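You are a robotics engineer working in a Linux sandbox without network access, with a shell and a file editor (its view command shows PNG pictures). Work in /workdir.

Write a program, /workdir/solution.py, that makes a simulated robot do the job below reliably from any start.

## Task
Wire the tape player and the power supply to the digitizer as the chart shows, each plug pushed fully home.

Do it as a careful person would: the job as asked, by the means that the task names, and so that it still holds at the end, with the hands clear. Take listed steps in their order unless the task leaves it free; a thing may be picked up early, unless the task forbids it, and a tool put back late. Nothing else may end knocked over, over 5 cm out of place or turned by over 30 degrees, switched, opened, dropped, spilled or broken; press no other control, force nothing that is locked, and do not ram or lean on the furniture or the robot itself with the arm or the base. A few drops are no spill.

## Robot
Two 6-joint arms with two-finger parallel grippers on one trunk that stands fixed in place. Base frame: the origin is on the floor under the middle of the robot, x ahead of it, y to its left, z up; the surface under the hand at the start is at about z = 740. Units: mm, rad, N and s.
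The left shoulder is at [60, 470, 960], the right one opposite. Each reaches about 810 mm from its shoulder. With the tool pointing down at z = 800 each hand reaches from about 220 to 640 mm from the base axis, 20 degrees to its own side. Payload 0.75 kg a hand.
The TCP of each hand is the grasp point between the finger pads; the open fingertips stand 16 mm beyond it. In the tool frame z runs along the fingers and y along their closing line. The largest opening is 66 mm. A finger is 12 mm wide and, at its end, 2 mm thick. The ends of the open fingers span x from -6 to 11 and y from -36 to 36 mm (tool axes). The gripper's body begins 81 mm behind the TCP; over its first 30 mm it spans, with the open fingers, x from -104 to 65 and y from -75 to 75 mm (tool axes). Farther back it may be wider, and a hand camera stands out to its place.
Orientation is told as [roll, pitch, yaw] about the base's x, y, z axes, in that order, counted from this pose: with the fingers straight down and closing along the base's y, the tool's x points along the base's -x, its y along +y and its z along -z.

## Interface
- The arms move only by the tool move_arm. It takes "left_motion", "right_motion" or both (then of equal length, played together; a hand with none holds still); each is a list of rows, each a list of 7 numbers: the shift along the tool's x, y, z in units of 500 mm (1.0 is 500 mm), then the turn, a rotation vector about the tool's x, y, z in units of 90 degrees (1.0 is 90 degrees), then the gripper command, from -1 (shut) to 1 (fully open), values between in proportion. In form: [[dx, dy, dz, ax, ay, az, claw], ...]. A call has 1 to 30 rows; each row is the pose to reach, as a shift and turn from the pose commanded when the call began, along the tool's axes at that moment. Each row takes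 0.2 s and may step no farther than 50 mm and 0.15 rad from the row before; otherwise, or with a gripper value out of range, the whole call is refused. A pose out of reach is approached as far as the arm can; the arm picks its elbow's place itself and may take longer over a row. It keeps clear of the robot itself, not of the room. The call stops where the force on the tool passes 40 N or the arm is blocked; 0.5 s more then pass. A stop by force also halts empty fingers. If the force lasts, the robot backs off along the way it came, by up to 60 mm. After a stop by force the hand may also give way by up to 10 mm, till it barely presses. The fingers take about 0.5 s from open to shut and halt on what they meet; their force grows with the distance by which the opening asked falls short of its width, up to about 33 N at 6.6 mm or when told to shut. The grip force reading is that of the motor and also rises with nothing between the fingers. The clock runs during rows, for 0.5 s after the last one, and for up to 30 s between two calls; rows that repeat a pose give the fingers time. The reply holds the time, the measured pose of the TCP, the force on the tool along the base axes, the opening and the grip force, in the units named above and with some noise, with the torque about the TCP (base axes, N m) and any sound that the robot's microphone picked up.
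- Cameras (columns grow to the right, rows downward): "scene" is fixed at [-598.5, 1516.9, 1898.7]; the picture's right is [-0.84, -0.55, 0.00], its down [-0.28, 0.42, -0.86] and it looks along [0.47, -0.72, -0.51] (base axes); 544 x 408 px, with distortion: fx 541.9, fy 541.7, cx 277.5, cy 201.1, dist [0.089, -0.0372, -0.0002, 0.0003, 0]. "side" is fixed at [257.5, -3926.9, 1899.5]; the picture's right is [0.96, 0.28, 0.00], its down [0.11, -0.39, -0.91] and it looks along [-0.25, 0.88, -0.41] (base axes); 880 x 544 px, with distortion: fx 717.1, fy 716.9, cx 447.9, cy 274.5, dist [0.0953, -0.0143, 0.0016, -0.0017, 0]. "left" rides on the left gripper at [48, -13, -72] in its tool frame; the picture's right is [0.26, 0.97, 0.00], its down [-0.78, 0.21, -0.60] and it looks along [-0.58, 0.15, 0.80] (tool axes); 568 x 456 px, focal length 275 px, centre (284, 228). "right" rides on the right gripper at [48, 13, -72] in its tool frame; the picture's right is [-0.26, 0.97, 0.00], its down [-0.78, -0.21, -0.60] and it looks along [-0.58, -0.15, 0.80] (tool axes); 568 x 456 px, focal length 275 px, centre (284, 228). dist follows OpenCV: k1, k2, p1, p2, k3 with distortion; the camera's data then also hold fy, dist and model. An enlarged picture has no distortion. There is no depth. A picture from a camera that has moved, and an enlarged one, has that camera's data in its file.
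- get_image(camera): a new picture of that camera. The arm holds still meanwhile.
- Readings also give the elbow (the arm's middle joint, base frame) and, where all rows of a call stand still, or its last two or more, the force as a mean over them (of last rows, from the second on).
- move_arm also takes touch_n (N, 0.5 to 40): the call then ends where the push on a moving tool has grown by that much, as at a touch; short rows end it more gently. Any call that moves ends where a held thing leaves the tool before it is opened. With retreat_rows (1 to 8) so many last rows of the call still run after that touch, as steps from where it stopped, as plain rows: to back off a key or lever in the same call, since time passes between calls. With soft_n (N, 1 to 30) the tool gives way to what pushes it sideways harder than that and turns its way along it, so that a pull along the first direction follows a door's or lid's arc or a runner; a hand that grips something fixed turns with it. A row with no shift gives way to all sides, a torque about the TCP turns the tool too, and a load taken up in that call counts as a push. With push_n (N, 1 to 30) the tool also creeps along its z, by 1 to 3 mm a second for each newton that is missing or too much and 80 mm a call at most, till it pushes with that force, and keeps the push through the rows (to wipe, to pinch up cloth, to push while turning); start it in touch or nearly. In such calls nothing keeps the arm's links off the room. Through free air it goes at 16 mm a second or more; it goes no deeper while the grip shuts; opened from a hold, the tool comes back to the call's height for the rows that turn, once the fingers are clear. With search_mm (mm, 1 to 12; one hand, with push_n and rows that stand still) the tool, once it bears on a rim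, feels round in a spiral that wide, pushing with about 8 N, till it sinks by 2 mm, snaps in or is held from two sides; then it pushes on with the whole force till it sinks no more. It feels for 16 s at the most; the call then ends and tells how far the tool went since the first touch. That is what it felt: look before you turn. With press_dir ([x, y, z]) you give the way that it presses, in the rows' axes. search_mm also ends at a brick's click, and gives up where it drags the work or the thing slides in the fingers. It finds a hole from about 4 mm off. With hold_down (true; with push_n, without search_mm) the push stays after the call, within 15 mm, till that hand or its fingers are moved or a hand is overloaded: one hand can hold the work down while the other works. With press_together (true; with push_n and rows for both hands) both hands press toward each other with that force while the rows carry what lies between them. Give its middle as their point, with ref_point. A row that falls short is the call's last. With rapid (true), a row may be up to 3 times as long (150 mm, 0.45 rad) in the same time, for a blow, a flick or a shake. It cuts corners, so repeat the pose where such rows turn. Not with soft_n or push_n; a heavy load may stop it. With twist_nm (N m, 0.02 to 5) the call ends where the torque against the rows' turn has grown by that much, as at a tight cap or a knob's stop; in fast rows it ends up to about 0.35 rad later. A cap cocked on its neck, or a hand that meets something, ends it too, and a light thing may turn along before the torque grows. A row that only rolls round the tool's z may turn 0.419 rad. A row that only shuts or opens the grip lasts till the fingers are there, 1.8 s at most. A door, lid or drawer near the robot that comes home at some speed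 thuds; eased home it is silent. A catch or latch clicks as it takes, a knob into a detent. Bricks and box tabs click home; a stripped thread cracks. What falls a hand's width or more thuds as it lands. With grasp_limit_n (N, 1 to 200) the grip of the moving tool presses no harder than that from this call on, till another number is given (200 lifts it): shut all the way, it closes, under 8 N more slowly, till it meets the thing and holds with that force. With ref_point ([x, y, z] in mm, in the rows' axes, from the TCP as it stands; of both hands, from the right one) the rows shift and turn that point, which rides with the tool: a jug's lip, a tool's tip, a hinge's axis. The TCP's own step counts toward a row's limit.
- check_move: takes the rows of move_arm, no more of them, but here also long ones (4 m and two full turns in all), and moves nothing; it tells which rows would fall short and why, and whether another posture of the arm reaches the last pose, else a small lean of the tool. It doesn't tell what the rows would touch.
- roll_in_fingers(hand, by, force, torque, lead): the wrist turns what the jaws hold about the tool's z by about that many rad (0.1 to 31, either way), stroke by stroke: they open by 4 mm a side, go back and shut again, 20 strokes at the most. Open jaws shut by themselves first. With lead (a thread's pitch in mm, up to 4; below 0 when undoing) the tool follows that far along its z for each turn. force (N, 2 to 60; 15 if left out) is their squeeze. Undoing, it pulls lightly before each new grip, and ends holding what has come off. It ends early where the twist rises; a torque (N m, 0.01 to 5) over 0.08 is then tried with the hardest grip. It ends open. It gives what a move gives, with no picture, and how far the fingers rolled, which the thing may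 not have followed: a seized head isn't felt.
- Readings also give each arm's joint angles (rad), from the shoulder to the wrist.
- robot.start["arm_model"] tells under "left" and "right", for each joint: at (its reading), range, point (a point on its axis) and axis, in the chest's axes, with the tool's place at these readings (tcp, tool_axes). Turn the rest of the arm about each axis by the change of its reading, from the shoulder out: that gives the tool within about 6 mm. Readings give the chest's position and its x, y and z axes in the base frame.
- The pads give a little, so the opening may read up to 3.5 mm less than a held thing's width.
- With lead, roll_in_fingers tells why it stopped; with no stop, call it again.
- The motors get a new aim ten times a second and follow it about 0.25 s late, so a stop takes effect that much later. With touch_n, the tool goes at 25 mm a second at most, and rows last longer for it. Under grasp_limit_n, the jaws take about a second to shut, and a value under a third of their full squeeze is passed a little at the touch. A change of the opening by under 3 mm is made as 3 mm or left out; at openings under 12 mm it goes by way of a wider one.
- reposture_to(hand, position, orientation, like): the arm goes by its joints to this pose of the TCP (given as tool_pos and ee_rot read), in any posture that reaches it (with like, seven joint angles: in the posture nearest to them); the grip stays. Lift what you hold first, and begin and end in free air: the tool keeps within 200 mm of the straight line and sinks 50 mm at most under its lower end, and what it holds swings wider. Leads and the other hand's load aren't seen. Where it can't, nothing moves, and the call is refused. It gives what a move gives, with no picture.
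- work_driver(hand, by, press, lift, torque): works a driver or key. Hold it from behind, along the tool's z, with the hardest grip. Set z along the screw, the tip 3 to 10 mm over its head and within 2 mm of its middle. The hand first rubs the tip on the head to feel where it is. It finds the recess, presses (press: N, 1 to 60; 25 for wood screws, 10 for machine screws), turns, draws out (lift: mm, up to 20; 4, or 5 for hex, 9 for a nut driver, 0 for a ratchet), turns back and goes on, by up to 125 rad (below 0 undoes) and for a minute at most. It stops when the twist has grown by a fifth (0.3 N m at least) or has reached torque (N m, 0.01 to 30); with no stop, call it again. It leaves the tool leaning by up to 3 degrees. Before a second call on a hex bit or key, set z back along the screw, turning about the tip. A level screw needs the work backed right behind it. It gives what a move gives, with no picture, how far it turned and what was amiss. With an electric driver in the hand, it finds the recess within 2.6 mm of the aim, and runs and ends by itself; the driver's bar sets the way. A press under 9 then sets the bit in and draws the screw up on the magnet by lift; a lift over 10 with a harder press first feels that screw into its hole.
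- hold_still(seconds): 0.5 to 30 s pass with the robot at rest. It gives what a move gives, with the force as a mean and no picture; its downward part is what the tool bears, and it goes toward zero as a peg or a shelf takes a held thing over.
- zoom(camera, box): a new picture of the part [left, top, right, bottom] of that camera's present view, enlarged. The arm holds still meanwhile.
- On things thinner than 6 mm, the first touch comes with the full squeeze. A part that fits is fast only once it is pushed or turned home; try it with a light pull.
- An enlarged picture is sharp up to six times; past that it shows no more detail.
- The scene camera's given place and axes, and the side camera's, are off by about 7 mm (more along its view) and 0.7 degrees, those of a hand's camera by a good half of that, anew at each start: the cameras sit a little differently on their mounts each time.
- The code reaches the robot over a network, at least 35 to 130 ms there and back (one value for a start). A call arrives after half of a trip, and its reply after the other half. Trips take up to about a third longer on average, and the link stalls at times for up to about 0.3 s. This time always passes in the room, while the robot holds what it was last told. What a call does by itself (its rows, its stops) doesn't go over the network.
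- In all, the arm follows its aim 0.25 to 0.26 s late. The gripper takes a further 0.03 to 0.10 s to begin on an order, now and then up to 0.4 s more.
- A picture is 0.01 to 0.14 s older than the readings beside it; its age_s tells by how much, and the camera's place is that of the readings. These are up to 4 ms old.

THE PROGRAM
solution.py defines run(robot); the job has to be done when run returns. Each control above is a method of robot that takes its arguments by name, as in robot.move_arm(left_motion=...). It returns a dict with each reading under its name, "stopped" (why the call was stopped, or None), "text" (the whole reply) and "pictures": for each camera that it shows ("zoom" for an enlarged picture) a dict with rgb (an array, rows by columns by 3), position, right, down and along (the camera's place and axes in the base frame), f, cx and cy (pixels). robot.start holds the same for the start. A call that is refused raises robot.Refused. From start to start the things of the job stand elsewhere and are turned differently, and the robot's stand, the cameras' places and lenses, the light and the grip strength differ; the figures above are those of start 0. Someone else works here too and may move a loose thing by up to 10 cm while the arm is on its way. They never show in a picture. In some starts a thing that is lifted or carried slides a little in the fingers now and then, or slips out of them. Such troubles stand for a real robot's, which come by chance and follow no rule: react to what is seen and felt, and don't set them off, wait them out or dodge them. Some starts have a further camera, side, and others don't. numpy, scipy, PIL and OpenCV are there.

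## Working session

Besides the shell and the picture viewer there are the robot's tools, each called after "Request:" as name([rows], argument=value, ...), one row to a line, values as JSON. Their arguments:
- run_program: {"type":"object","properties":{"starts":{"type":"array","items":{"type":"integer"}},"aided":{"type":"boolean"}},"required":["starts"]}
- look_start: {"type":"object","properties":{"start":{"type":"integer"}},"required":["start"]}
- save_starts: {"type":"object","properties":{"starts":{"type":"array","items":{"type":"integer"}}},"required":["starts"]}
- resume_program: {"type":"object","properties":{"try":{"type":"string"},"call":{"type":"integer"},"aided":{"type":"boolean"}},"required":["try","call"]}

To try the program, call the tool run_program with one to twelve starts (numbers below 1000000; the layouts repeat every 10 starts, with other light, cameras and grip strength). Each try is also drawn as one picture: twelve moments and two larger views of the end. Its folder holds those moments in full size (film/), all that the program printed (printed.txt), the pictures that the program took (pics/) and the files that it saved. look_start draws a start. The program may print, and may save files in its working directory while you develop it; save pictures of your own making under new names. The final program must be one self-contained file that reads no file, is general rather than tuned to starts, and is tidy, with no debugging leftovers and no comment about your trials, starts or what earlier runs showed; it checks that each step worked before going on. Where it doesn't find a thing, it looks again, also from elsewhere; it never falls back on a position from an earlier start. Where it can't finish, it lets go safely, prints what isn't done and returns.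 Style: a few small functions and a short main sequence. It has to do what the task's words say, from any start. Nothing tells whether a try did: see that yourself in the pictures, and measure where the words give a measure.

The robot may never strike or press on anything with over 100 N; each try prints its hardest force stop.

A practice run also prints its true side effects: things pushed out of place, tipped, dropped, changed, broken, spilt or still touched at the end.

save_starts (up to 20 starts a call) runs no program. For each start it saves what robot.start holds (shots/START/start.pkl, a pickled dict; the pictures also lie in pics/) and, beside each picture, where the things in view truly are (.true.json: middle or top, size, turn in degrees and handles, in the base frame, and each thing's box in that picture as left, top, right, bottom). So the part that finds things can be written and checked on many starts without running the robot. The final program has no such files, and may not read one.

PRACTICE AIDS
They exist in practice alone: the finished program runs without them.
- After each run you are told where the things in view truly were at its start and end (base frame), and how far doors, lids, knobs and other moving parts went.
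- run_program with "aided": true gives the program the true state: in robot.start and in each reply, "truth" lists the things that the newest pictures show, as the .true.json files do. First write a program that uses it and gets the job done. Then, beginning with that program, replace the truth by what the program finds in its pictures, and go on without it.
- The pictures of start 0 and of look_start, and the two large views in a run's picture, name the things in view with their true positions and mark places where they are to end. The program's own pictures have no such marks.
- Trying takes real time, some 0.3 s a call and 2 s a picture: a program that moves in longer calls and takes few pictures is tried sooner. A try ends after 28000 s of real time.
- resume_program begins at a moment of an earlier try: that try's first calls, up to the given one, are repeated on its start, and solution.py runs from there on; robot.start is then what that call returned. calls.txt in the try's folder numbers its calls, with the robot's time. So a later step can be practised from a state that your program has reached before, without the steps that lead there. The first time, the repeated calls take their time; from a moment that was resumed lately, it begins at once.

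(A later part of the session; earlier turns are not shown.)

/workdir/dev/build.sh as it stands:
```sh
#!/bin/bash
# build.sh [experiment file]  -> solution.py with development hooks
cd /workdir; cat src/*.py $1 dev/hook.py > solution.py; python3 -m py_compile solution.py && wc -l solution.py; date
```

```bash
cd /workdir && echo "_LIMIT = 1450" > tmp/lim.py && dev/build.sh tmp/lim.py && cp -r src tmp/src_043
```

```text
1959 solution.py
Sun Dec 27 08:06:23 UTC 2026
```

Request:
run_program(starts=[50,51,62,53,54,65,56,67,108,59,63,64], aided=true)

```text
start 50: the program ran to its end; ended at 922 s after 631 calls; force stops 0; side effects: none; picture: runs/043_start50/film.png
truly, at the start (base frame, mm): yellow lead middle [413.0, 141.0, 743.0]; yellow plug middle [440.0, 353.0, 746.0], turned -7.0 degrees; yellow plug middle [384.0, -71.0, 746.0], turned 172.0 degrees; white lead middle [366.0, 146.0, 743.0]; white plug middle [393.0, 388.0, 746.0], turned -7.0 degrees; white plug middle [328.0, -94.0, 747.0], turned 173.0 degrees; red lead middle [339.0, 120.0, 743.0]; red plug middle [309.0, 402.0, 746.0], turned 11.0 degrees; red plug middle [369.0, -163.0, 746.0], turned 12.0 degrees; black lead middle [435.0, -137.0, 743.0]; black plug middle [423.0, 55.0, 746.0], turned -179.0 degrees; black plug middle [447.0, -328.0, 746.0], turned 174.0 degrees; digitizer middle [559.0, -67.0, 777.0], turned -88.0 degrees; tape player middle [619.0, 282.0, 785.0], turned -83.0 degrees; power supply middle [576.0, -305.0, 777.0], turned -106.0 degrees
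truly, at the end (base frame, mm): yellow lead middle [427.0, 10.0, 779.0]; yellow plug middle [497.0, 146.0, 785.0], turned -81.0 degrees; yellow plug middle [481.0, 7.0, 785.0], turned -91.0 degrees; white lead middle [369.0, 81.0, 760.0]; white plug middle [492.0, 191.0, 785.0], turned -79.0 degrees; white plug middle [481.0, -38.0, 785.0], turned 92.0 degrees; red lead middle [356.0, 70.0, 758.0]; red plug middle [486.0, 236.0, 785.0], turned 82.0 degrees; red plug middle [482.0, -83.0, 785.0], turned 116.0 degrees; black lead middle [417.0, -167.0, 769.0]; black plug middle [481.0, -147.0, 785.0], turned 89.0 degrees; black plug middle [495.0, -282.0, 785.0], turned -90.0 degrees
All plugs are home.

start 51: the program ran to its end; ended at 717 s after 555 calls; force stops 0; side effects: none; picture: runs/043_start51/film.png
truly, at the start (base frame, mm): yellow lead middle [436.0, 22.0, 743.0]; yellow plug middle [456.0, 222.0, 746.0], turned 14.0 degrees; yellow plug middle [362.0, -175.0, 746.0], turned 163.0 degrees; white lead middle [403.0, 86.0, 743.0]; white plug middle [366.0, 324.0, 746.0], turned -174.0 degrees; white plug middle [436.0, -151.0, 746.0], turned -3.0 degrees; red lead middle [322.0, -81.0, 743.0]; red plug middle [381.0, 197.0, 747.0], turned -152.0 degrees; red plug middle [264.0, -359.0, 746.0], turned -8.0 degrees; black lead middle [352.0, -91.0, 743.0]; black plug middle [434.0, 68.0, 747.0], turned -57.0 degrees; black plug middle [331.0, -278.0, 746.0], turned 174.0 degrees; power supply middle [514.0, -343.0, 777.0], turned -118.0 degrees; digitizer middle [563.0, -119.0, 777.0], turned -94.0 degrees
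truly, at the end (base frame, mm): yellow lead middle [387.0, 25.0, 766.0]; yellow plug middle [475.0, 101.0, 785.0], turned -91.0 degrees; yellow plug middle [499.0, -35.0, 785.0], turned -94.0 degrees; white lead middle [370.0, 46.0, 760.0]; white plug middle [475.0, 146.0, 785.0], turned 85.0 degrees; white plug middle [495.0, -80.0, 785.0], turned 86.0 degrees; red lead middle [356.0, 28.0, 758.0]; red plug middle [476.0, 191.0, 785.0], turned 88.0 degrees; red plug middle [491.0, -125.0, 785.0], turned 110.0 degrees; black lead middle [370.0, -211.0, 764.0]; black plug middle [484.0, -189.0, 785.0], turned -93.0 degrees; black plug middle [440.0, -304.0, 785.0], turned -116.0 degrees; power supply middle [514.0, -343.0, 777.0], turned -118.0 degrees
All plugs are home.

start 62: the program ran to its end; ended at 1152 s after 752 calls; force stops 0; side effects: none; picture: runs/043_start62/film.png
truly, at the start (base frame, mm): yellow lead middle [388.0, -55.0, 743.0]; yellow plug middle [534.0, 101.0, 746.0], turned -49.0 degrees; yellow plug middle [245.0, -215.0, 746.0], turned 137.0 degrees; white lead middle [418.0, 74.0, 743.0]; white plug middle [621.0, 209.0, 747.0], turned -63.0 degrees; white plug middle [215.0, -60.0, 746.0], turned 124.0 degrees; red lead middle [486.0, 96.0, 743.0]; red plug middle [667.0, 316.0, 746.0], turned -36.0 degrees; red plug middle [306.0, -123.0, 746.0], turned -33.0 degrees; black lead middle [370.0, -141.0, 743.0]; black plug middle [534.0, -58.0, 746.0], turned -79.0 degrees; black plug middle [241.0, -280.0, 746.0], turned 143.0 degrees; digitizer middle [478.0, -202.0, 777.0], turned -130.0 degrees; power supply middle [351.0, -370.0, 777.0], turned -132.0 degrees
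truly, at the end (base frame, mm): yellow lead middle [428.0, -50.0, 773.0]; yellow plug middle [577.0, -15.0, 785.0], turned -128.0 degrees; yellow plug middle [466.0, -93.0, 785.0], turned -130.0 degrees; white lead middle [426.0, -17.0, 761.0]; white plug middle [607.0, 19.0, 785.0], turned -129.0 degrees; white plug middle [436.0, -127.0, 785.0], turned -132.0 degrees; red lead middle [420.0, 22.0, 758.0]; red plug middle [635.0, 54.0, 785.0], turned -129.0 degrees; red plug middle [407.0, -161.0, 785.0], turned -131.0 degrees; black lead middle [313.0, -182.0, 776.0]; black plug middle [291.0, -313.0, 785.0], turned -133.0 degrees; black plug middle [363.0, -208.0, 785.0], turned -131.0 degrees; power supply middle [353.0, -370.0, 777.0], turned -133.0 degrees; wiring chart middle [544.0, -487.0, 882.0], turned -135.0 degrees
All plugs are home.

start 53: the program ran to its end; ended at 1424 s after 891 calls; force stops 0; side effects: none; picture: runs/043_start53/film.png
truly, at the start (base frame, mm): yellow lead middle [551.0, 146.0, 746.0]; yellow plug middle [716.0, 274.0, 746.0], turned -48.0 degrees; yellow plug middle [353.0, 88.0, 748.0], turned 105.0 degrees; white lead middle [413.0, 109.0, 743.0]; white plug middle [624.0, 232.0, 747.0], turned -71.0 degrees; white plug middle [205.0, -19.0, 746.0], turned 123.0 degrees; red lead middle [469.0, 135.0, 744.0]; red plug middle [688.0, 313.0, 746.0], turned 131.0 degrees; red plug middle [274.0, -64.0, 746.0], turned -31.0 degrees; black lead middle [361.0, 22.0, 744.0]; black plug middle [452.0, 189.0, 746.0], turned 143.0 degrees; black plug middle [281.0, -151.0, 746.0], turned -27.0 degrees; power supply middle [326.0, -291.0, 777.0], turned -143.0 degrees; digitizer middle [496.0, -163.0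, 777.0], turned -130.0 degrees
truly, at the end (base frame, mm): yellow lead middle [476.0, 61.0, 765.0]; yellow plug middle [610.0, 11.0, 785.0], turned 55.0 degrees; yellow plug middle [483.0, -53.0, 785.0], turned -129.0 degrees; white lead middle [463.0, 64.0, 761.0]; white plug middle [637.0, 47.0, 785.0], turned -127.0 degrees; white plug middle [453.0, -86.0, 785.0], turned -133.0 degrees; red lead middle [443.0, 56.0, 759.0]; red plug middle [664.0, 84.0, 785.0], turned -127.0 degrees; red plug middle [425.0, -121.0, 785.0], turned -130.0 degrees; black lead middle [306.0, -108.0, 769.0]; black plug middle [381.0, -169.0, 785.0], turned 36.0 degrees; black plug middle [275.0, -223.0, 784.0], turned 67.0 degrees; power supply middle [326.0, -291.0, 777.0], turned -143.0 degrees; wiring chart middle [531.0, -434.0, 882.0], turned -140.0 degrees
All plugs are home.

start 54: the program ran to its end; ended at 981 s after 631 calls; force stops 0; side effects: none; picture: runs/043_start54/film.png
truly, at the start (base frame, mm): yellow lead middle [523.0, 97.0, 743.0]; yellow plug middle [660.0, 259.0, 746.0], turned -37.0 degrees; yellow plug middle [356.0, -36.0, 746.0], turned 122.0 degrees; white lead middle [384.0, 144.0, 743.0]; white plug middle [549.0, 323.0, 746.0], turned -42.0 degrees; white plug middle [218.0, -35.0, 746.0], turned 137.0 degrees; red lead middle [469.0, 89.0, 743.0]; red plug middle [633.0, 320.0, 746.0], turned -31.0 degrees; red plug middle [292.0, -133.0, 746.0], turned -34.0 degrees; black lead middle [412.0, -81.0, 743.0]; black plug middle [577.0, 16.0, 746.0], turned 117.0 degrees; black plug middle [245.0, -176.0, 746.0], turned 103.0 degrees; digitizer middle [459.0, -216.0, 777.0], turned -131.0 degrees; power supply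 middle [286.0, -384.0, 777.0], turned -149.0 degrees; wiring chart middle [508.0, -461.0, 882.0], turned -141.0 degrees
truly, at the end (base frame, mm): yellow lead middle [425.0, -59.0, 773.0]; yellow plug middle [571.0, -33.0, 785.0], turned -133.0 degrees; yellow plug middle [466.0, -118.0, 785.0], turned -133.0 degrees; white lead middle [424.0, -30.0, 760.0]; white plug middle [602.0, -1.0, 785.0], turned -134.0 degrees; white plug middle [435.0, -150.0, 785.0], turned -134.0 degrees; red lead middle [423.0, 12.0, 760.0]; red plug middle [633.0, 32.0, 785.0], turned -134.0 degrees; red plug middle [404.0, -182.0, 785.0], turned -136.0 degrees; black lead middle [305.0, -189.0, 776.0]; black plug middle [357.0, -227.0, 785.0], turned 46.0 degrees; black plug middle [244.0, -311.0, 785.0], turned -152.0 degrees; power supply middle [286.0, -384.0, 777.0], turned -149.0 degrees; wiring chart middle [508.0, -461.0, 882.0], turned -141.0 degrees; digitizer middle [473.0, -229.0, 777.0], turned -134.0 degrees
All plugs are home.

start 65: the program ran to its end; ended at 1431 s after 904 calls; force stops 3, the hardest at 40 N; side effects: none; picture: runs/043_start65/film.png
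truly, at the start (base frame, mm): yellow lead middle [547.0, 111.0, 743.0]; yellow plug middle [719.0, 237.0, 746.0], turned -50.0 degrees; yellow plug middle [363.0, 1.0, 746.0], turned 117.0 degrees; white lead middle [470.0, 170.0, 743.0]; white plug middle [638.0, 347.0, 746.0], turned -30.0 degrees; white plug middle [302.0, -7.0, 746.0], turned 134.0 degrees; red lead middle [446.0, 97.0, 743.0]; red plug middle [649.0, 296.0, 746.0], turned -42.0 degrees; red plug middle [242.0, -101.0, 746.0], turned -42.0 degrees; black lead middle [431.0, -18.0, 743.0]; black plug middle [595.0, 81.0, 746.0], turned -56.0 degrees; black plug middle [270.0, -123.0, 746.0], turned 127.0 degrees; digitizer middle [502.0, -199.0, 777.0], turned -138.0 degrees; power supply middle [382.0, -386.0, 777.0], turned -151.0 degrees
truly, at the end (base frame, mm): yellow lead middle [435.0, -65.0, 788.0]; yellow plug middle [552.0, 24.0, 785.0], turned -130.0 degrees; yellow plug middle [477.0, -101.0, 785.0], turned -130.0 degrees; white lead middle [418.0, -22.0, 773.0]; white plug middle [582.0, 58.0, 785.0], turned -129.0 degrees; white plug middle [449.0, -137.0, 785.0], turned 59.0 degrees; red lead middle [413.0, 16.0, 760.0]; red plug middle [611.0, 92.0, 785.0], turned -127.0 degrees; red plug middle [421.0, -172.0, 785.0], turned -131.0 degrees; black lead middle [346.0, -185.0, 784.0]; black plug middle [342.0, -314.0, 785.0], turned -152.0 degrees; black plug middle [377.0, -220.0, 784.0], turned -133.0 degrees; power supply middle [383.0, -388.0, 777.0], turned -151.0 degrees; digitizer middle [495.0, -212.0, 777.0], turned -129.0 degrees
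All plugs are home.

start 56: the program ran to its end; ended at 893 s after 639 calls; force stops 0; side effects: none; picture: runs/043_start56/film.png
truly, at the start (base frame, mm): yellow lead middle [419.0, 92.0, 744.0]; yellow plug middle [415.0, 302.0, 746.0], turned 11.0 degrees; yellow plug middle [419.0, -120.0, 746.0], turned -175.0 degrees; white lead middle [367.0, 211.0, 744.0]; white plug middle [434.0, 445.0, 746.0], turned 167.0 degrees; white plug middle [314.0, -27.0, 746.0], turned -13.0 degrees; red lead middle [423.0, 122.0, 743.0]; red plug middle [350.0, 396.0, 746.0], turned -173.0 degrees; red plug middle [486.0, -153.0, 746.0], turned 0.0 degrees; black lead middle [439.0, -47.0, 743.0]; black plug middle [460.0, 144.0, 746.0], turned 179.0 degrees; black plug middle [433.0, -237.0, 746.0], turned -172.0 degrees; power supply middle [554.0, -305.0, 777.0], turned -115.0 degrees; digitizer middle [605.0, -76.0, 777.0], turned -82.0 degrees; tape player middle [624.0, 257.0, 785.0], turned -88.0 degrees
truly, at the end (base frame, mm): yellow lead middle [431.0, 8.0, 763.0]; yellow plug middle [491.0, 132.0, 785.0], turned -87.0 degrees; yellow plug middle [533.0, -12.0, 785.0], turned -88.0 degrees; white lead middle [398.0, 49.0, 762.0]; white plug middle [490.0, 177.0, 785.0], turned 92.0 degrees; white plug middle [537.0, -56.0, 785.0], turned 96.0 degrees; red lead middle [394.0, 58.0, 758.0]; red plug middle [488.0, 222.0, 785.0], turned 41.0 degrees; red plug middle [542.0, -101.0, 785.0], turned -78.0 degrees; black lead middle [462.0, -151.0, 772.0]; black plug middle [546.0, -165.0, 785.0], turned 90.0 degrees; black plug middle [479.0, -272.0, 785.0], turned -118.0 degrees; power supply middle [556.0, -307.0, 777.0], turned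 -114.0 degrees
All plugs are home.

start 67: the program ran to its end; ended at 861 s after 606 calls; force stops 0; side effects: none; picture: runs/043_start67/film.png
truly, at the start (base frame, mm): yellow lead middle [478.0, 220.0, 743.0]; yellow plug middle [459.0, 433.0, 746.0], turned 5.0 degrees; yellow plug middle [495.0, 6.0, 746.0], turned -176.0 degrees; white lead middle [307.0, -21.0, 743.0]; white plug middle [316.0, 223.0, 746.0], turned -2.0 degrees; white plug middle [296.0, -265.0, 746.0], turned 177.0 degrees; red lead middle [423.0, 87.0, 743.0]; red plug middle [429.0, 369.0, 746.0], turned 176.0 degrees; red plug middle [475.0, -185.0, 746.0], turned 25.0 degrees; black lead middle [399.0, -123.0, 743.0]; black plug middle [427.0, 67.0, 746.0], turned 172.0 degrees; black plug middle [371.0, -312.0, 746.0], turned -1.0 degrees; digitizer middle [600.0, -69.0, 777.0], turned -88.0 degrees; power supply middle [582.0, -289.0, 777.0], turned -91.0 degrees; tape player middle [659.0, 260.0, 785.0], turned -93.0 degrees
truly, at the end (base frame, mm): yellow lead middle [410.0, 71.0, 763.0]; yellow plug middle [516.0, 147.0, 785.0], turned -83.0 degrees; yellow plug middle [522.0, 5.0, 785.0], turned 92.0 degrees; white lead middle [404.0, 81.0, 762.0]; white plug middle [518.0, 192.0, 785.0], turned 84.0 degrees; white plug middle [523.0, -40.0, 785.0], turned -97.0 degrees; red lead middle [402.0, 75.0, 757.0]; red plug middle [521.0, 237.0, 785.0], turned 86.0 degrees; red plug middle [524.0, -85.0, 785.0], turned 110.0 degrees; black lead middle [418.0, -196.0, 764.0]; black plug middle [520.0, -150.0, 785.0], turned -106.0 degrees; black plug middle [498.0, -288.0, 785.0], turned -89.0 degrees
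All plugs are home.

start 108: the program ran to its end; ended at 755 s after 596 calls; force stops 0; side effects: none; picture: runs/043_start108/film.png
truly, at the start (base frame, mm): yellow lead middle [447.0, -150.0, 743.0]; yellow plug middle [570.0, 25.0, 746.0], turned -35.0 degrees; yellow plug middle [323.0, -325.0, 746.0], turned 144.0 degrees; white lead middle [449.0, 35.0, 744.0]; white plug middle [588.0, 235.0, 746.0], turned -36.0 degrees; white plug middle [300.0, -156.0, 746.0], turned 136.0 degrees; red lead middle [409.0, -26.0, 743.0]; red plug middle [588.0, 179.0, 746.0], turned 157.0 degrees; red plug middle [205.0, -219.0, 746.0], turned -40.0 degrees; black lead middle [384.0, -175.0, 743.0]; black plug middle [508.0, -29.0, 746.0], turned 137.0 degrees; black plug middle [260.0, -321.0, 746.0], turned 129.0 degrees; digitizer middle [492.0, -325.0, 777.0], turned -141.0 degrees; power supply middle [349.0, -464.0, 777.0], turned -134.0 degrees; wiring chart middle [573.0, -569.0, 882.0], turned -134.0 degrees
truly, at the end (base frame, mm): yellow lead middle [396.0, -240.0, 754.0]; yellow plug middle [379.0, -347.0, 747.0], turned -111.0 degrees; yellow plug middle [548.0, -276.0, 785.0], turned -149.0 degrees; white lead middle [500.0, -66.0, 756.0]; white plug middle [552.0, 171.0, 747.0], turned -17.0 degrees; white plug middle [510.0, -300.0, 785.0], turned -149.0 degrees; red lead middle [472.0, -69.0, 750.0]; red plug middle [587.0, 181.0, 747.0], turned -21.0 degrees; red plug middle [472.0, -324.0, 785.0], turned -151.0 degrees; black lead middle [304.0, -264.0, 754.0]; black plug middle [415.0, -355.0, 784.0], turned -146.0 degrees; black plug middle [228.0, -359.0, 747.0], turned -169.0 degrees; power supply middle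 [349.0, -464.0, 777.0], turned -134.0 degrees; digitizer middle [528.0, -385.0, 777.0], turned -148.0 degrees; wiring chart middle [575.0, -573.0, 882.0], turned -135.0 degrees
Not done: a box slides away before its plug goes home. Empty or not seen to be home: red on the tape player, white on the tape player, yellow on the tape player, black on the power supply.

start 59: the program ran to its end; ended at 998 s after 669 calls; force stops 0; side effects: none; picture: runs/043_start59/film.png
truly, at the start (base frame, mm): yellow lead middle [418.0, 174.0, 743.0]; yellow plug middle [445.0, 386.0, 746.0], turned -5.0 degrees; yellow plug middle [389.0, -37.0, 746.0], turned 172.0 degrees; white lead middle [408.0, 19.0, 744.0]; white plug middle [361.0, 249.0, 746.0], turned 33.0 degrees; white plug middle [384.0, -222.0, 746.0], turned 175.0 degrees; red lead middle [320.0, 38.0, 743.0]; red plug middle [346.0, 321.0, 746.0], turned -2.0 degrees; red plug middle [293.0, -245.0, 746.0], turned -1.0 degrees; black lead middle [424.0, -126.0, 743.0]; black plug middle [459.0, 63.0, 746.0], turned 166.0 degrees; black plug middle [388.0, -314.0, 746.0], turned 161.0 degrees; tape player middle [632.0, 264.0, 785.0], turned -91.0 degrees; digitizer middle [595.0, -70.0, 777.0], turned -90.0 degrees; power supply middle [544.0, -271.0, 777.0], turned -89.0 degrees
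truly, at the end (base frame, mm): yellow lead middle [436.0, 18.0, 772.0]; yellow plug middle [494.0, 145.0, 785.0], turned -90.0 degrees; yellow plug middle [523.0, 6.0, 785.0], turned -98.0 degrees; white lead middle [401.0, 52.0, 760.0]; white plug middle [493.0, 190.0, 785.0], turned -90.0 degrees; white plug middle [523.0, -39.0, 785.0], turned -91.0 degrees; red lead middle [381.0, 69.0, 760.0]; red plug middle [494.0, 235.0, 785.0], turned 95.0 degrees; red plug middle [521.0, -84.0, 785.0], turned 85.0 degrees; black lead middle [434.0, -155.0, 769.0]; black plug middle [517.0, -148.0, 785.0], turned 86.0 degrees; black plug middle [464.0, -273.0, 784.0], turned 93.0 degrees
All plugs are home.

start 63: the program ran to its end; ended at 990 s after 703 calls; force stops 1, the hardest at 40 N; side effects: none; picture: runs/043_start63/film.png
truly, at the start (base frame, mm): yellow lead middle [551.0, 146.0, 746.0]; yellow plug middle [716.0, 274.0, 746.0], turned -48.0 degrees; yellow plug middle [353.0, 88.0, 748.0], turned 105.0 degrees; white lead middle [413.0, 109.0, 743.0]; white plug middle [624.0, 232.0, 747.0], turned -71.0 degrees; white plug middle [205.0, -19.0, 746.0], turned 123.0 degrees; red lead middle [469.0, 135.0, 744.0]; red plug middle [688.0, 313.0, 746.0], turned 131.0 degrees; red plug middle [274.0, -64.0, 746.0], turned -31.0 degrees; black lead middle [361.0, 22.0, 744.0]; black plug middle [452.0, 189.0, 746.0], turned 143.0 degrees; black plug middle [281.0, -151.0, 746.0], turned -27.0 degrees; power supply middle [326.0, -291.0, 777.0], turned -143.0 degrees; digitizer middle [496.0, -163.0, 777.0], turned -130.0 degrees; wiring chart middle [531.0, -434.0, 882.0], turned -140.0 degrees
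truly, at the end (base frame, mm): yellow lead middle [476.0, 52.0, 767.0]; yellow plug middle [611.0, 11.0, 785.0], turned 50.0 degrees; yellow plug middle [493.0, -64.0, 785.0], turned -126.0 degrees; white lead middle [466.0, 55.0, 762.0]; white plug middle [637.0, 47.0, 785.0], turned -126.0 degrees; white plug middle [465.0, -99.0, 785.0], turned -132.0 degrees; red lead middle [446.0, 40.0, 757.0]; red plug middle [664.0, 83.0, 785.0], turned -126.0 degrees; red plug middle [437.0, -135.0, 785.0], turned 56.0 degrees; black lead middle [311.0, -115.0, 769.0]; black plug middle [394.0, -183.0, 785.0], turned 27.0 degrees; black plug middle [277.0, -223.0, 785.0], turned -114.0 degrees; power supply middle [327.0, -291.0, 777.0], turned -144.0 degrees; wiring chart middle [531.0, -434.0, 882.0], turned -140.0 degrees
All plugs are home.

start 64: the program ran to its end; ended at 1167 s after 779 calls; force stops 0; side effects: none; picture: runs/043_start64/film.png
truly, at the start (base frame, mm): yellow lead middle [523.0, 97.0, 743.0]; yellow plug middle [660.0, 259.0, 746.0], turned -37.0 degrees; yellow plug middle [356.0, -36.0, 746.0], turned 122.0 degrees; white lead middle [384.0, 144.0, 743.0]; white plug middle [549.0, 324.0, 746.0], turned -42.0 degrees; white plug middle [218.0, -35.0, 746.0], turned 137.0 degrees; red lead middle [469.0, 89.0, 743.0]; red plug middle [633.0, 321.0, 746.0], turned -31.0 degrees; red plug middle [292.0, -133.0, 746.0], turned -34.0 degrees; black lead middle [412.0, -81.0, 743.0]; black plug middle [577.0, 16.0, 746.0], turned 117.0 degrees; black plug middle [246.0, -176.0, 746.0], turned 103.0 degrees; digitizer middle [459.0, -216.0, 777.0], turned -131.0 degrees; power supply middle [286.0, -383.0, 777.0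], turned -149.0 degrees; wiring chart middle [508.0, -461.0, 882.0], turned -141.0 degrees
truly, at the end (base frame, mm): yellow lead middle [431.0, -72.0, 767.0]; yellow plug middle [570.0, -33.0, 785.0], turned -131.0 degrees; yellow plug middle [472.0, -129.0, 785.0], turned -133.0 degrees; white lead middle [440.0, 2.0, 760.0]; white plug middle [601.0, 0.0, 785.0], turned -133.0 degrees; white plug middle [443.0, -162.0, 785.0], turned -132.0 degrees; red lead middle [427.0, 4.0, 761.0]; red plug middle [632.0, 33.0, 785.0], turned -135.0 degrees; red plug middle [414.0, -196.0, 785.0], turned -129.0 degrees; black lead middle [311.0, -199.0, 772.0]; black plug middle [369.0, -243.0, 785.0], turned 48.0 degrees; black plug middle [243.0, -312.0, 784.0], turned -151.0 degrees; power supply middle [287.0, -384.0, 777.0], turned -149.0 degrees; wiring chart middle [508.0, -461.0, 882.0], turned -141.0 degrees; digitizer middle [485.0, -239.0, 777.0], turned -131.0 degrees
All plugs are home.
```

```bash
cd /workdir; python3 dev/st2.py 043
```

```text
108: |91J ydR -F10s9 -F11s8 -F8s8 |192A ydR -F11s12 -F9s6 +F13s4 |277J bdR -F10s6 -F11s6 -F12s6 |396A bdR -F11s6 |432J wdR +F12s9 |527J rdR +F13s11
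50: |101J ydL H +F12s0 |158J bdR H +F16s0 |218J wdR +F12s5 |299PULLr |331J rdR H +F12s0 |394J bsR +F13s1 |444PULLy |462J ytL +F14s0 |517J wtL -F20s0 |567J rtL +F16s0
51: |73J ydR +F13s2 |132J bdR H +F12s7 |198J wdR +F11s7 |258J rdR H +F12s0 |318J bsR +F13s0 |368J ytL +F14s0 |427J rtL +F15s0 |475J wtL +F14s2
53: |85J bdL H +F6s0 |133J wdL H +F18s1 |201PULLy |233PULLy |256J ydL H -F16s0 j20 j24* |342J rdR lay !the red plug is not held we |370J rdR H +F15s0 |439J bsR !lie |467J ytL -F12s0 j20* |534J wtL +F16s0 |592J rtL +F8s0 |707PULLb !the fingers missed the blac |788PULLb |817J bsL H +F14s1
54: |89J ydL H +F16s0 |160J wdR +F12s14 |230J rdR +F12s1 |298PULLb |326J b_L lay |352J bdR H +F13s3 |405J ytL -F12s0 j20* |460J bsR +F15s0 |506J wtL !lie |513J wtL +F14s-0 |562J rtL -F12s0 j20 j24*
56: |85J ydR +F12s2 |152J bdR H +F13s2 |213J wdR -F16s15 |293A wdR H +F8s0 |332J rdR H +F18s0 |394J bsR +F12s4 |447J ytL !lie |451J ytL !the fingers shut to 2.1 mm |467J ytL +F13s-0 |516J wtL +F13s0 |566J rtL +F15s1
59: |87J ydL H +F11s0 |165J bdR H +F14s0 |229J wdR +F13s9 |309J rdR H +F10s0 |374J bsR !lie |410J ytL +F13s0 |465J wtL +F11s1 |518J rtL +F11s0 |598J bsR +F12s5
62: |116J ydR +F13s2 |195J wdL H -F12s1 j20* |275J rdR H +F15s0 |357J bdR H +F13s1 |417J ytL -F14s0 j20* |470J wtL -F16s0 j20* |530J rtL -F16s0 j20* |659PULLb |684J bsR +F13s2
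63: |85J bdL H +F9s1 |144J wdL H -F22s0 j20 j24* |224PULLy |247J ydL H -F18s0 j20 j24 j27* |321J rdR -F10s18 |378A rdR H +F15s-0 |422J bsR +F14s-0 |465J ytL -F18s1 j20* |516J wtL -F16s1 j20 j24* |580J rtL -F17s1 j20 j24 !stopped in row 7 (left hand |640A rtL -F16s0 j20* |669A ytL -F14s-0
64: |89J ydL lay !the yellow plug can't go in |118J ydR -F12s14 |166A ydL H +F11s0 |212J bdR H -F16s15 lay !the black plug did not go i |353J bdR H +F14s1 |421J wdR +F12s9 |488J rdR +F12s2 |546J ytL -F22s0 j20* |596J bsR +F13s1 |655J wtL -F16s0 j20* |708J rtL +F17s-0
65: |114J ydL H -F15s0 j20 j24* |223J wdL H +F14s0 |302J rdR +F12s2 |390J bdR H +F15s2 |465J ytL -F16s0 j20* |529J wtL -F13s1 j20 j24* !stopped in row 7 (left hand |592J b_L lay |629J bsR !lie |636PULLb !the fingers missed the blac |649J bsR !the fingers shut to 13.3 mm |664J rtL -F17s0 j20* |755PULLb !stopped in row 1 (right han |766J bsR !lie |775J bsR lay !stopped in row 15 (right ha |801J bsR +F13s2 |861A ytL +F12s0
67: |75J bdR H +F15s0 |145J ydL H +F13s0 |213J wdR +F10s5 |276J rdR H +F16s1 |377J bsR +F11s-0 |422J ytL +F15s0 |480J wtL +F13s3 |533J rtL +F15s1
```

```bash
cd /workdir && cat dev/resume.py; echo ------; cat tmp/e23.py; echo ------; python3 dev/nn.py runs/043_start108 | cut -c1-1100
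```

```text
"resume.py RUN i exp.py : solution.py that restores the state at call i (a picture) and runs experiment(cell, arm, held)"
import sys,pickle,base64,glob,zlib,os
D,i,exp=f'/workdir/runs/{sys.argv[1]}',int(sys.argv[2]),sys.argv[3]
log=pickle.load(open(D+'/log.pkl','rb')); fits=[f for f in pickle.load(open(D+'/fits.pkl','rb')) if f[0]==i]
start={k:v for k,v in log[0][2].items() if k not in('truth','text')}
start['pictures']={n:{k:v for k,v in p.items() if k!='rgb'} for n,p in start['pictures'].items()}
last={k:v for k,v in [e[2] for e in log[:i+1] if 'left_tool_pos' in e[2]][-1].items() if k not in('truth','pictures')}
rows={s:[e[1][s+'_motion'][-1][6] for e in log[:i+1] if s+'_motion' in e[1]] for s in('left','right')}
st=dict(log[i][3],start=start,last=last,side=log[i][1].get('camera'),rel=fits[0][1] if fits else None,open=[(r[-1]+1)*33 if r else 66 for r in rows.values()])
blob=base64.b64encode(zlib.compress(pickle.dumps(st))).decode()
open('/workdir/tmp/exp_build.py','w').write(open(exp).read()+f'''

def run(robot):
    import pickle, base64, zlib
    st = pickle.loads(zlib.decompress(base64.b64decode("{blob}")))
    robot.start = st["start"]; _LOG[0] = ("start", {{}}, st["start"])
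    cell = Cell(robot)
    for k, (a, (o, m, aim), w) in enumerate(zip(cell.arms, st["arms"], st["open"])):
        a.offset, a.mount, a.stand, a.aim, a.reply, a.opening = o, m, st["stand"], aim, st["last"], round(w)
        if "sag" in st: a.sag = st["sag"][k]
    for b, f, fl in zip(cell.boxes, st["boxes"], st["filled"]): b.frame, b.filled = f, set(fl)
    cell.table = st["table"]
    for c, f, cr in st["plugs"]: cell.plugs.append(Plug(c, f)); cell.plugs[-1].crowded, cell.plugs[-1].covered = cr
    arm = cell.arms[st["side"] == "right"]
    experiment(cell, arm, None if st["rel"] is None else arm.mount @ st["rel"])
''')
os.system('/workdir/dev/build.sh /workdir/tmp/exp_build.py')
------

_LIMIT = 570
def colours_due(cell):
    return {"yellow": ways_to_insert(cell, cell.digitizer, "yellow")}

def lead2(ins, shift, force, scale):
    arm, axes = ins.arm, ins.jack[:3, :3]
    q, J = arm.joints(), arm.jacobian(carry(ins.held, GRIPPED))
    change, (middle, band) = np.linalg.solve(J, np.r_[axes @ shift, 0, 0, 0]), arm.friction(q)
    edge = np.clip(change / np.linalg.norm(shift) / scale, -1, 1)
    return q + middle + edge * band + change + (axes @ force) @ J[:3] / STIFFNESS

def rapid(arm, path):
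    units = np.r_[[500] * 3, [np.pi / 2] * 3]
    start, aims = inv(arm.tool_at(arm.aim)), np.array(path) - arm.offset
    rows = [[*twist(start @ arm.tool_at(q)) / units, -1] for q in aims]
    arm.call(arm.robot.move_arm, aims[-1], rapid=True, **{f"{arm.side}_motion": np.array(rows).tolist()})

def variant(ins, k):
    arm, S = ins.arm, .003
    if k == 0:
        for firmer in range(3):
            if ins.tip()[0] > 7: break
            ins.push((2.5, 0, 0), [0, 0, 5 + firmer, 5 + firmer, 5 + firmer]); ins.look()
        F = [(2, 0), (4, 1), (7, 2), (12, 2), (16, 2), (16, 2), (6, 1), (4, 0), (4, 0)]
        parts = np.clip(np.arange(9) / 2 - .5, .001, 1)
        return [lead2(ins, np.array([2, 0, -.8]) * p, (f, 0, -l), .0005) for p, (f, l) in zip(parts, F)]
    if k == 1:
        return [lead2(ins, (s, 0, 0), (f, 0, 0), S) for s, f in ((3, 3), (6, 9), (9, 15), (9, 15), (9, 5), (9, 3))]
    end = [lead2(ins, (12, 0, 0), (3, 0, 0), S)] * 3
    if k == 2: return [lead2(ins, (70, 0, 0), (8, 0, 0), S)] + end
    if k == 3: return [lead2(ins, (105, 0, 0), (8, 0, 0), S), lead2(ins, (-10, 0, 0), (0, 0, 0), 1)] + end
    if k == 4: return [lead2(ins, (70, 0, -5), (8, 0, 0), S)] + end

def draw_out(self):
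    for pull in (5, 9, 13, 17):
        self.push((-self.tip()[0] / 2 - 3, 0, 0), [0, -pull, -pull, -pull, 0, 0])
        if self.look() and not self.inside:
            return True
    return False

def drag_back(ins, home):
    for _ in range(2):
        s = (inv(home) @ ins.jack)[:3, 3]
        if s[0] < 6 or not ins.inside: return
        back = (inv(ins.jack) @ home)[:3, 3] * min(1, 20 / s[0]); turn = np.clip(twist(inv(ins.jack) @ home)[5], -.05, .05)
        path = [ins.lead((0, 0, 2), (4, 0, 4)), ins.lead((0, 0, 3), (1, 0, 6))]
        path += [ins.lead(back * p + (0, 0, 3), (-4, 0, 6), (0, 0, turn * p)) for p in (.2, .5, .8, 1, 1)]
        path += [ins.lead(back + (0, 0, -1), (0, 0, 0), (0, 0, turn))] * 2
        j = ins.jack
        ins.arm.send(path)
        seen = ins.look()
        note("BACK", back[:2], "seen", seen, ins.tip(), "box", (twist(inv(j) @ ins.jack) / spread(1, 1))[[0, 1, 2, 5]])

def push_home(cell, ins):
    arm, home = ins.arm, ins.jack
    order = np.random.default_rng(int(cell.robot.start["left_tool_pos"][1] * 10)).permutation(5)
    for k in list(order) * 3:
        path = variant(ins, k)
        j, d0, heard, t0 = ins.jack, ins.tip(), len(arm.heard), arm.tool()
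        a0 = np.degrees((inv(ins.jack) @ arm.tool() @ ins.held)[1:3, 0])
        try: rapid(arm, path)
        except Trouble as t: note("stopped", k, t); break
        moved_by = (arm.tool() - t0)[:3, 3] @ j[:3, :3]
        seen = ins.look()
        note("TAP", k, "snap" in arm.heard[heard:], "pop" in arm.heard[heard:], "from", d0, a0, "hand", moved_by, "seen", seen, ins.tip(), "box", (twist(inv(j) @ ins.jack) / spread(1, 1))[[0, 1, 5]])
        if not seen: break
        drag_back(ins, home)
        if not ((not ins.inside or draw_out(ins)) and ins.enter()):
            note("no reentry"); break
    _OVER.append(1)
    return True
------
[58] calibration 45 2 9 738 find(148,0.94,0.63,d=20,32)
[91] JOB yellow [ 328 -322 745] right 24 digitizer |[95] pick 32.01 0.0 0.0| find roll0 -12.5 -2.8 3.2 4.0 7.5 7.7 8.6 9.4 9.7<5> 9.7<3> P10:9.7- 9.6 -1.7 -1.6 -2.9 3.1 4.2 7.7 8.3 8.7<3> 9.0<2> 9.3<2> P11:9.3- 9.3<3> -2.6(1,1) -2.4(1,1) -3.6 3.2 3.5 4.0 7.3 9.0<4> 8.9<4> P8:8.9- 9.0 gap[dig y]4.9 |[192] AGAIN yellow digitizer right| gap[dig y]4.9 8.6 9.2<3> 9.5<8> P11:9.5- 9.3<3> -2.2 -2.1 -3.3 3.3 3.8 7.4 7.9 8.6 9.4<6> P9:9.4- 8.8 -1.8 -1.7 -3.9 2.5 3.8 7.7 8.6<2> 9.5 9.8 SNAP P13:13.8+ 13.5
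[277] JOB black [509 -25 745] right 24 digitizer find roll0 -11.3 -2.5 1.7(2,1) 4.0 4.7 6.0 6.7<2> 6.2 6.1 P10:6.1- 5.5 -2.2 -2.1 -3.4 2.5 4.0 5.3 5.5 5.7 6.2<2> 6.3 6.5 6.2 P11:6.2- 6.1 -0.9 -0.9 -3.4 1.0 1.0 1.9 3.9 3.7<2> 4.5 4.0<4> P12:4.0- 6.1 gap[dig b]4.6 |[396] AGAIN black digitizer right| gap[dig b]4.5 4.8 5.0<2> 5.4 5.9 5.9 8.6<2> P11:8.6- 8.9
[432] JOB white [ 306 -154 745] right 24 digitizer |[435] pick 24.0 -20.0 0.0| |[443] descended 2.89 [ 2. -1.3 1.7]| find roll0 -16.1 -3.5 -3.4 1.9 3.9 6.1 7.1 8.3 8.9 9.0 9.4<2> 9.7<6> SNAP P12:14.3+ 13.6
[527] JOB red [ 210 -216 745] right 16 digitizer |[532] pick 24.0 -20.0 0.0| |[540] descended 2.42 [ 1.3 -0.7 1.6]| find roll0 -16.3 -2.9 -3.5 2.8 7.7 8.0 7.9 8.0<2> 8.4<3> 9.4<2> 10.0<3> 10.3<2> SNAP P13:15.2+ 14.0
cpu 74 s, 217 pictures
```

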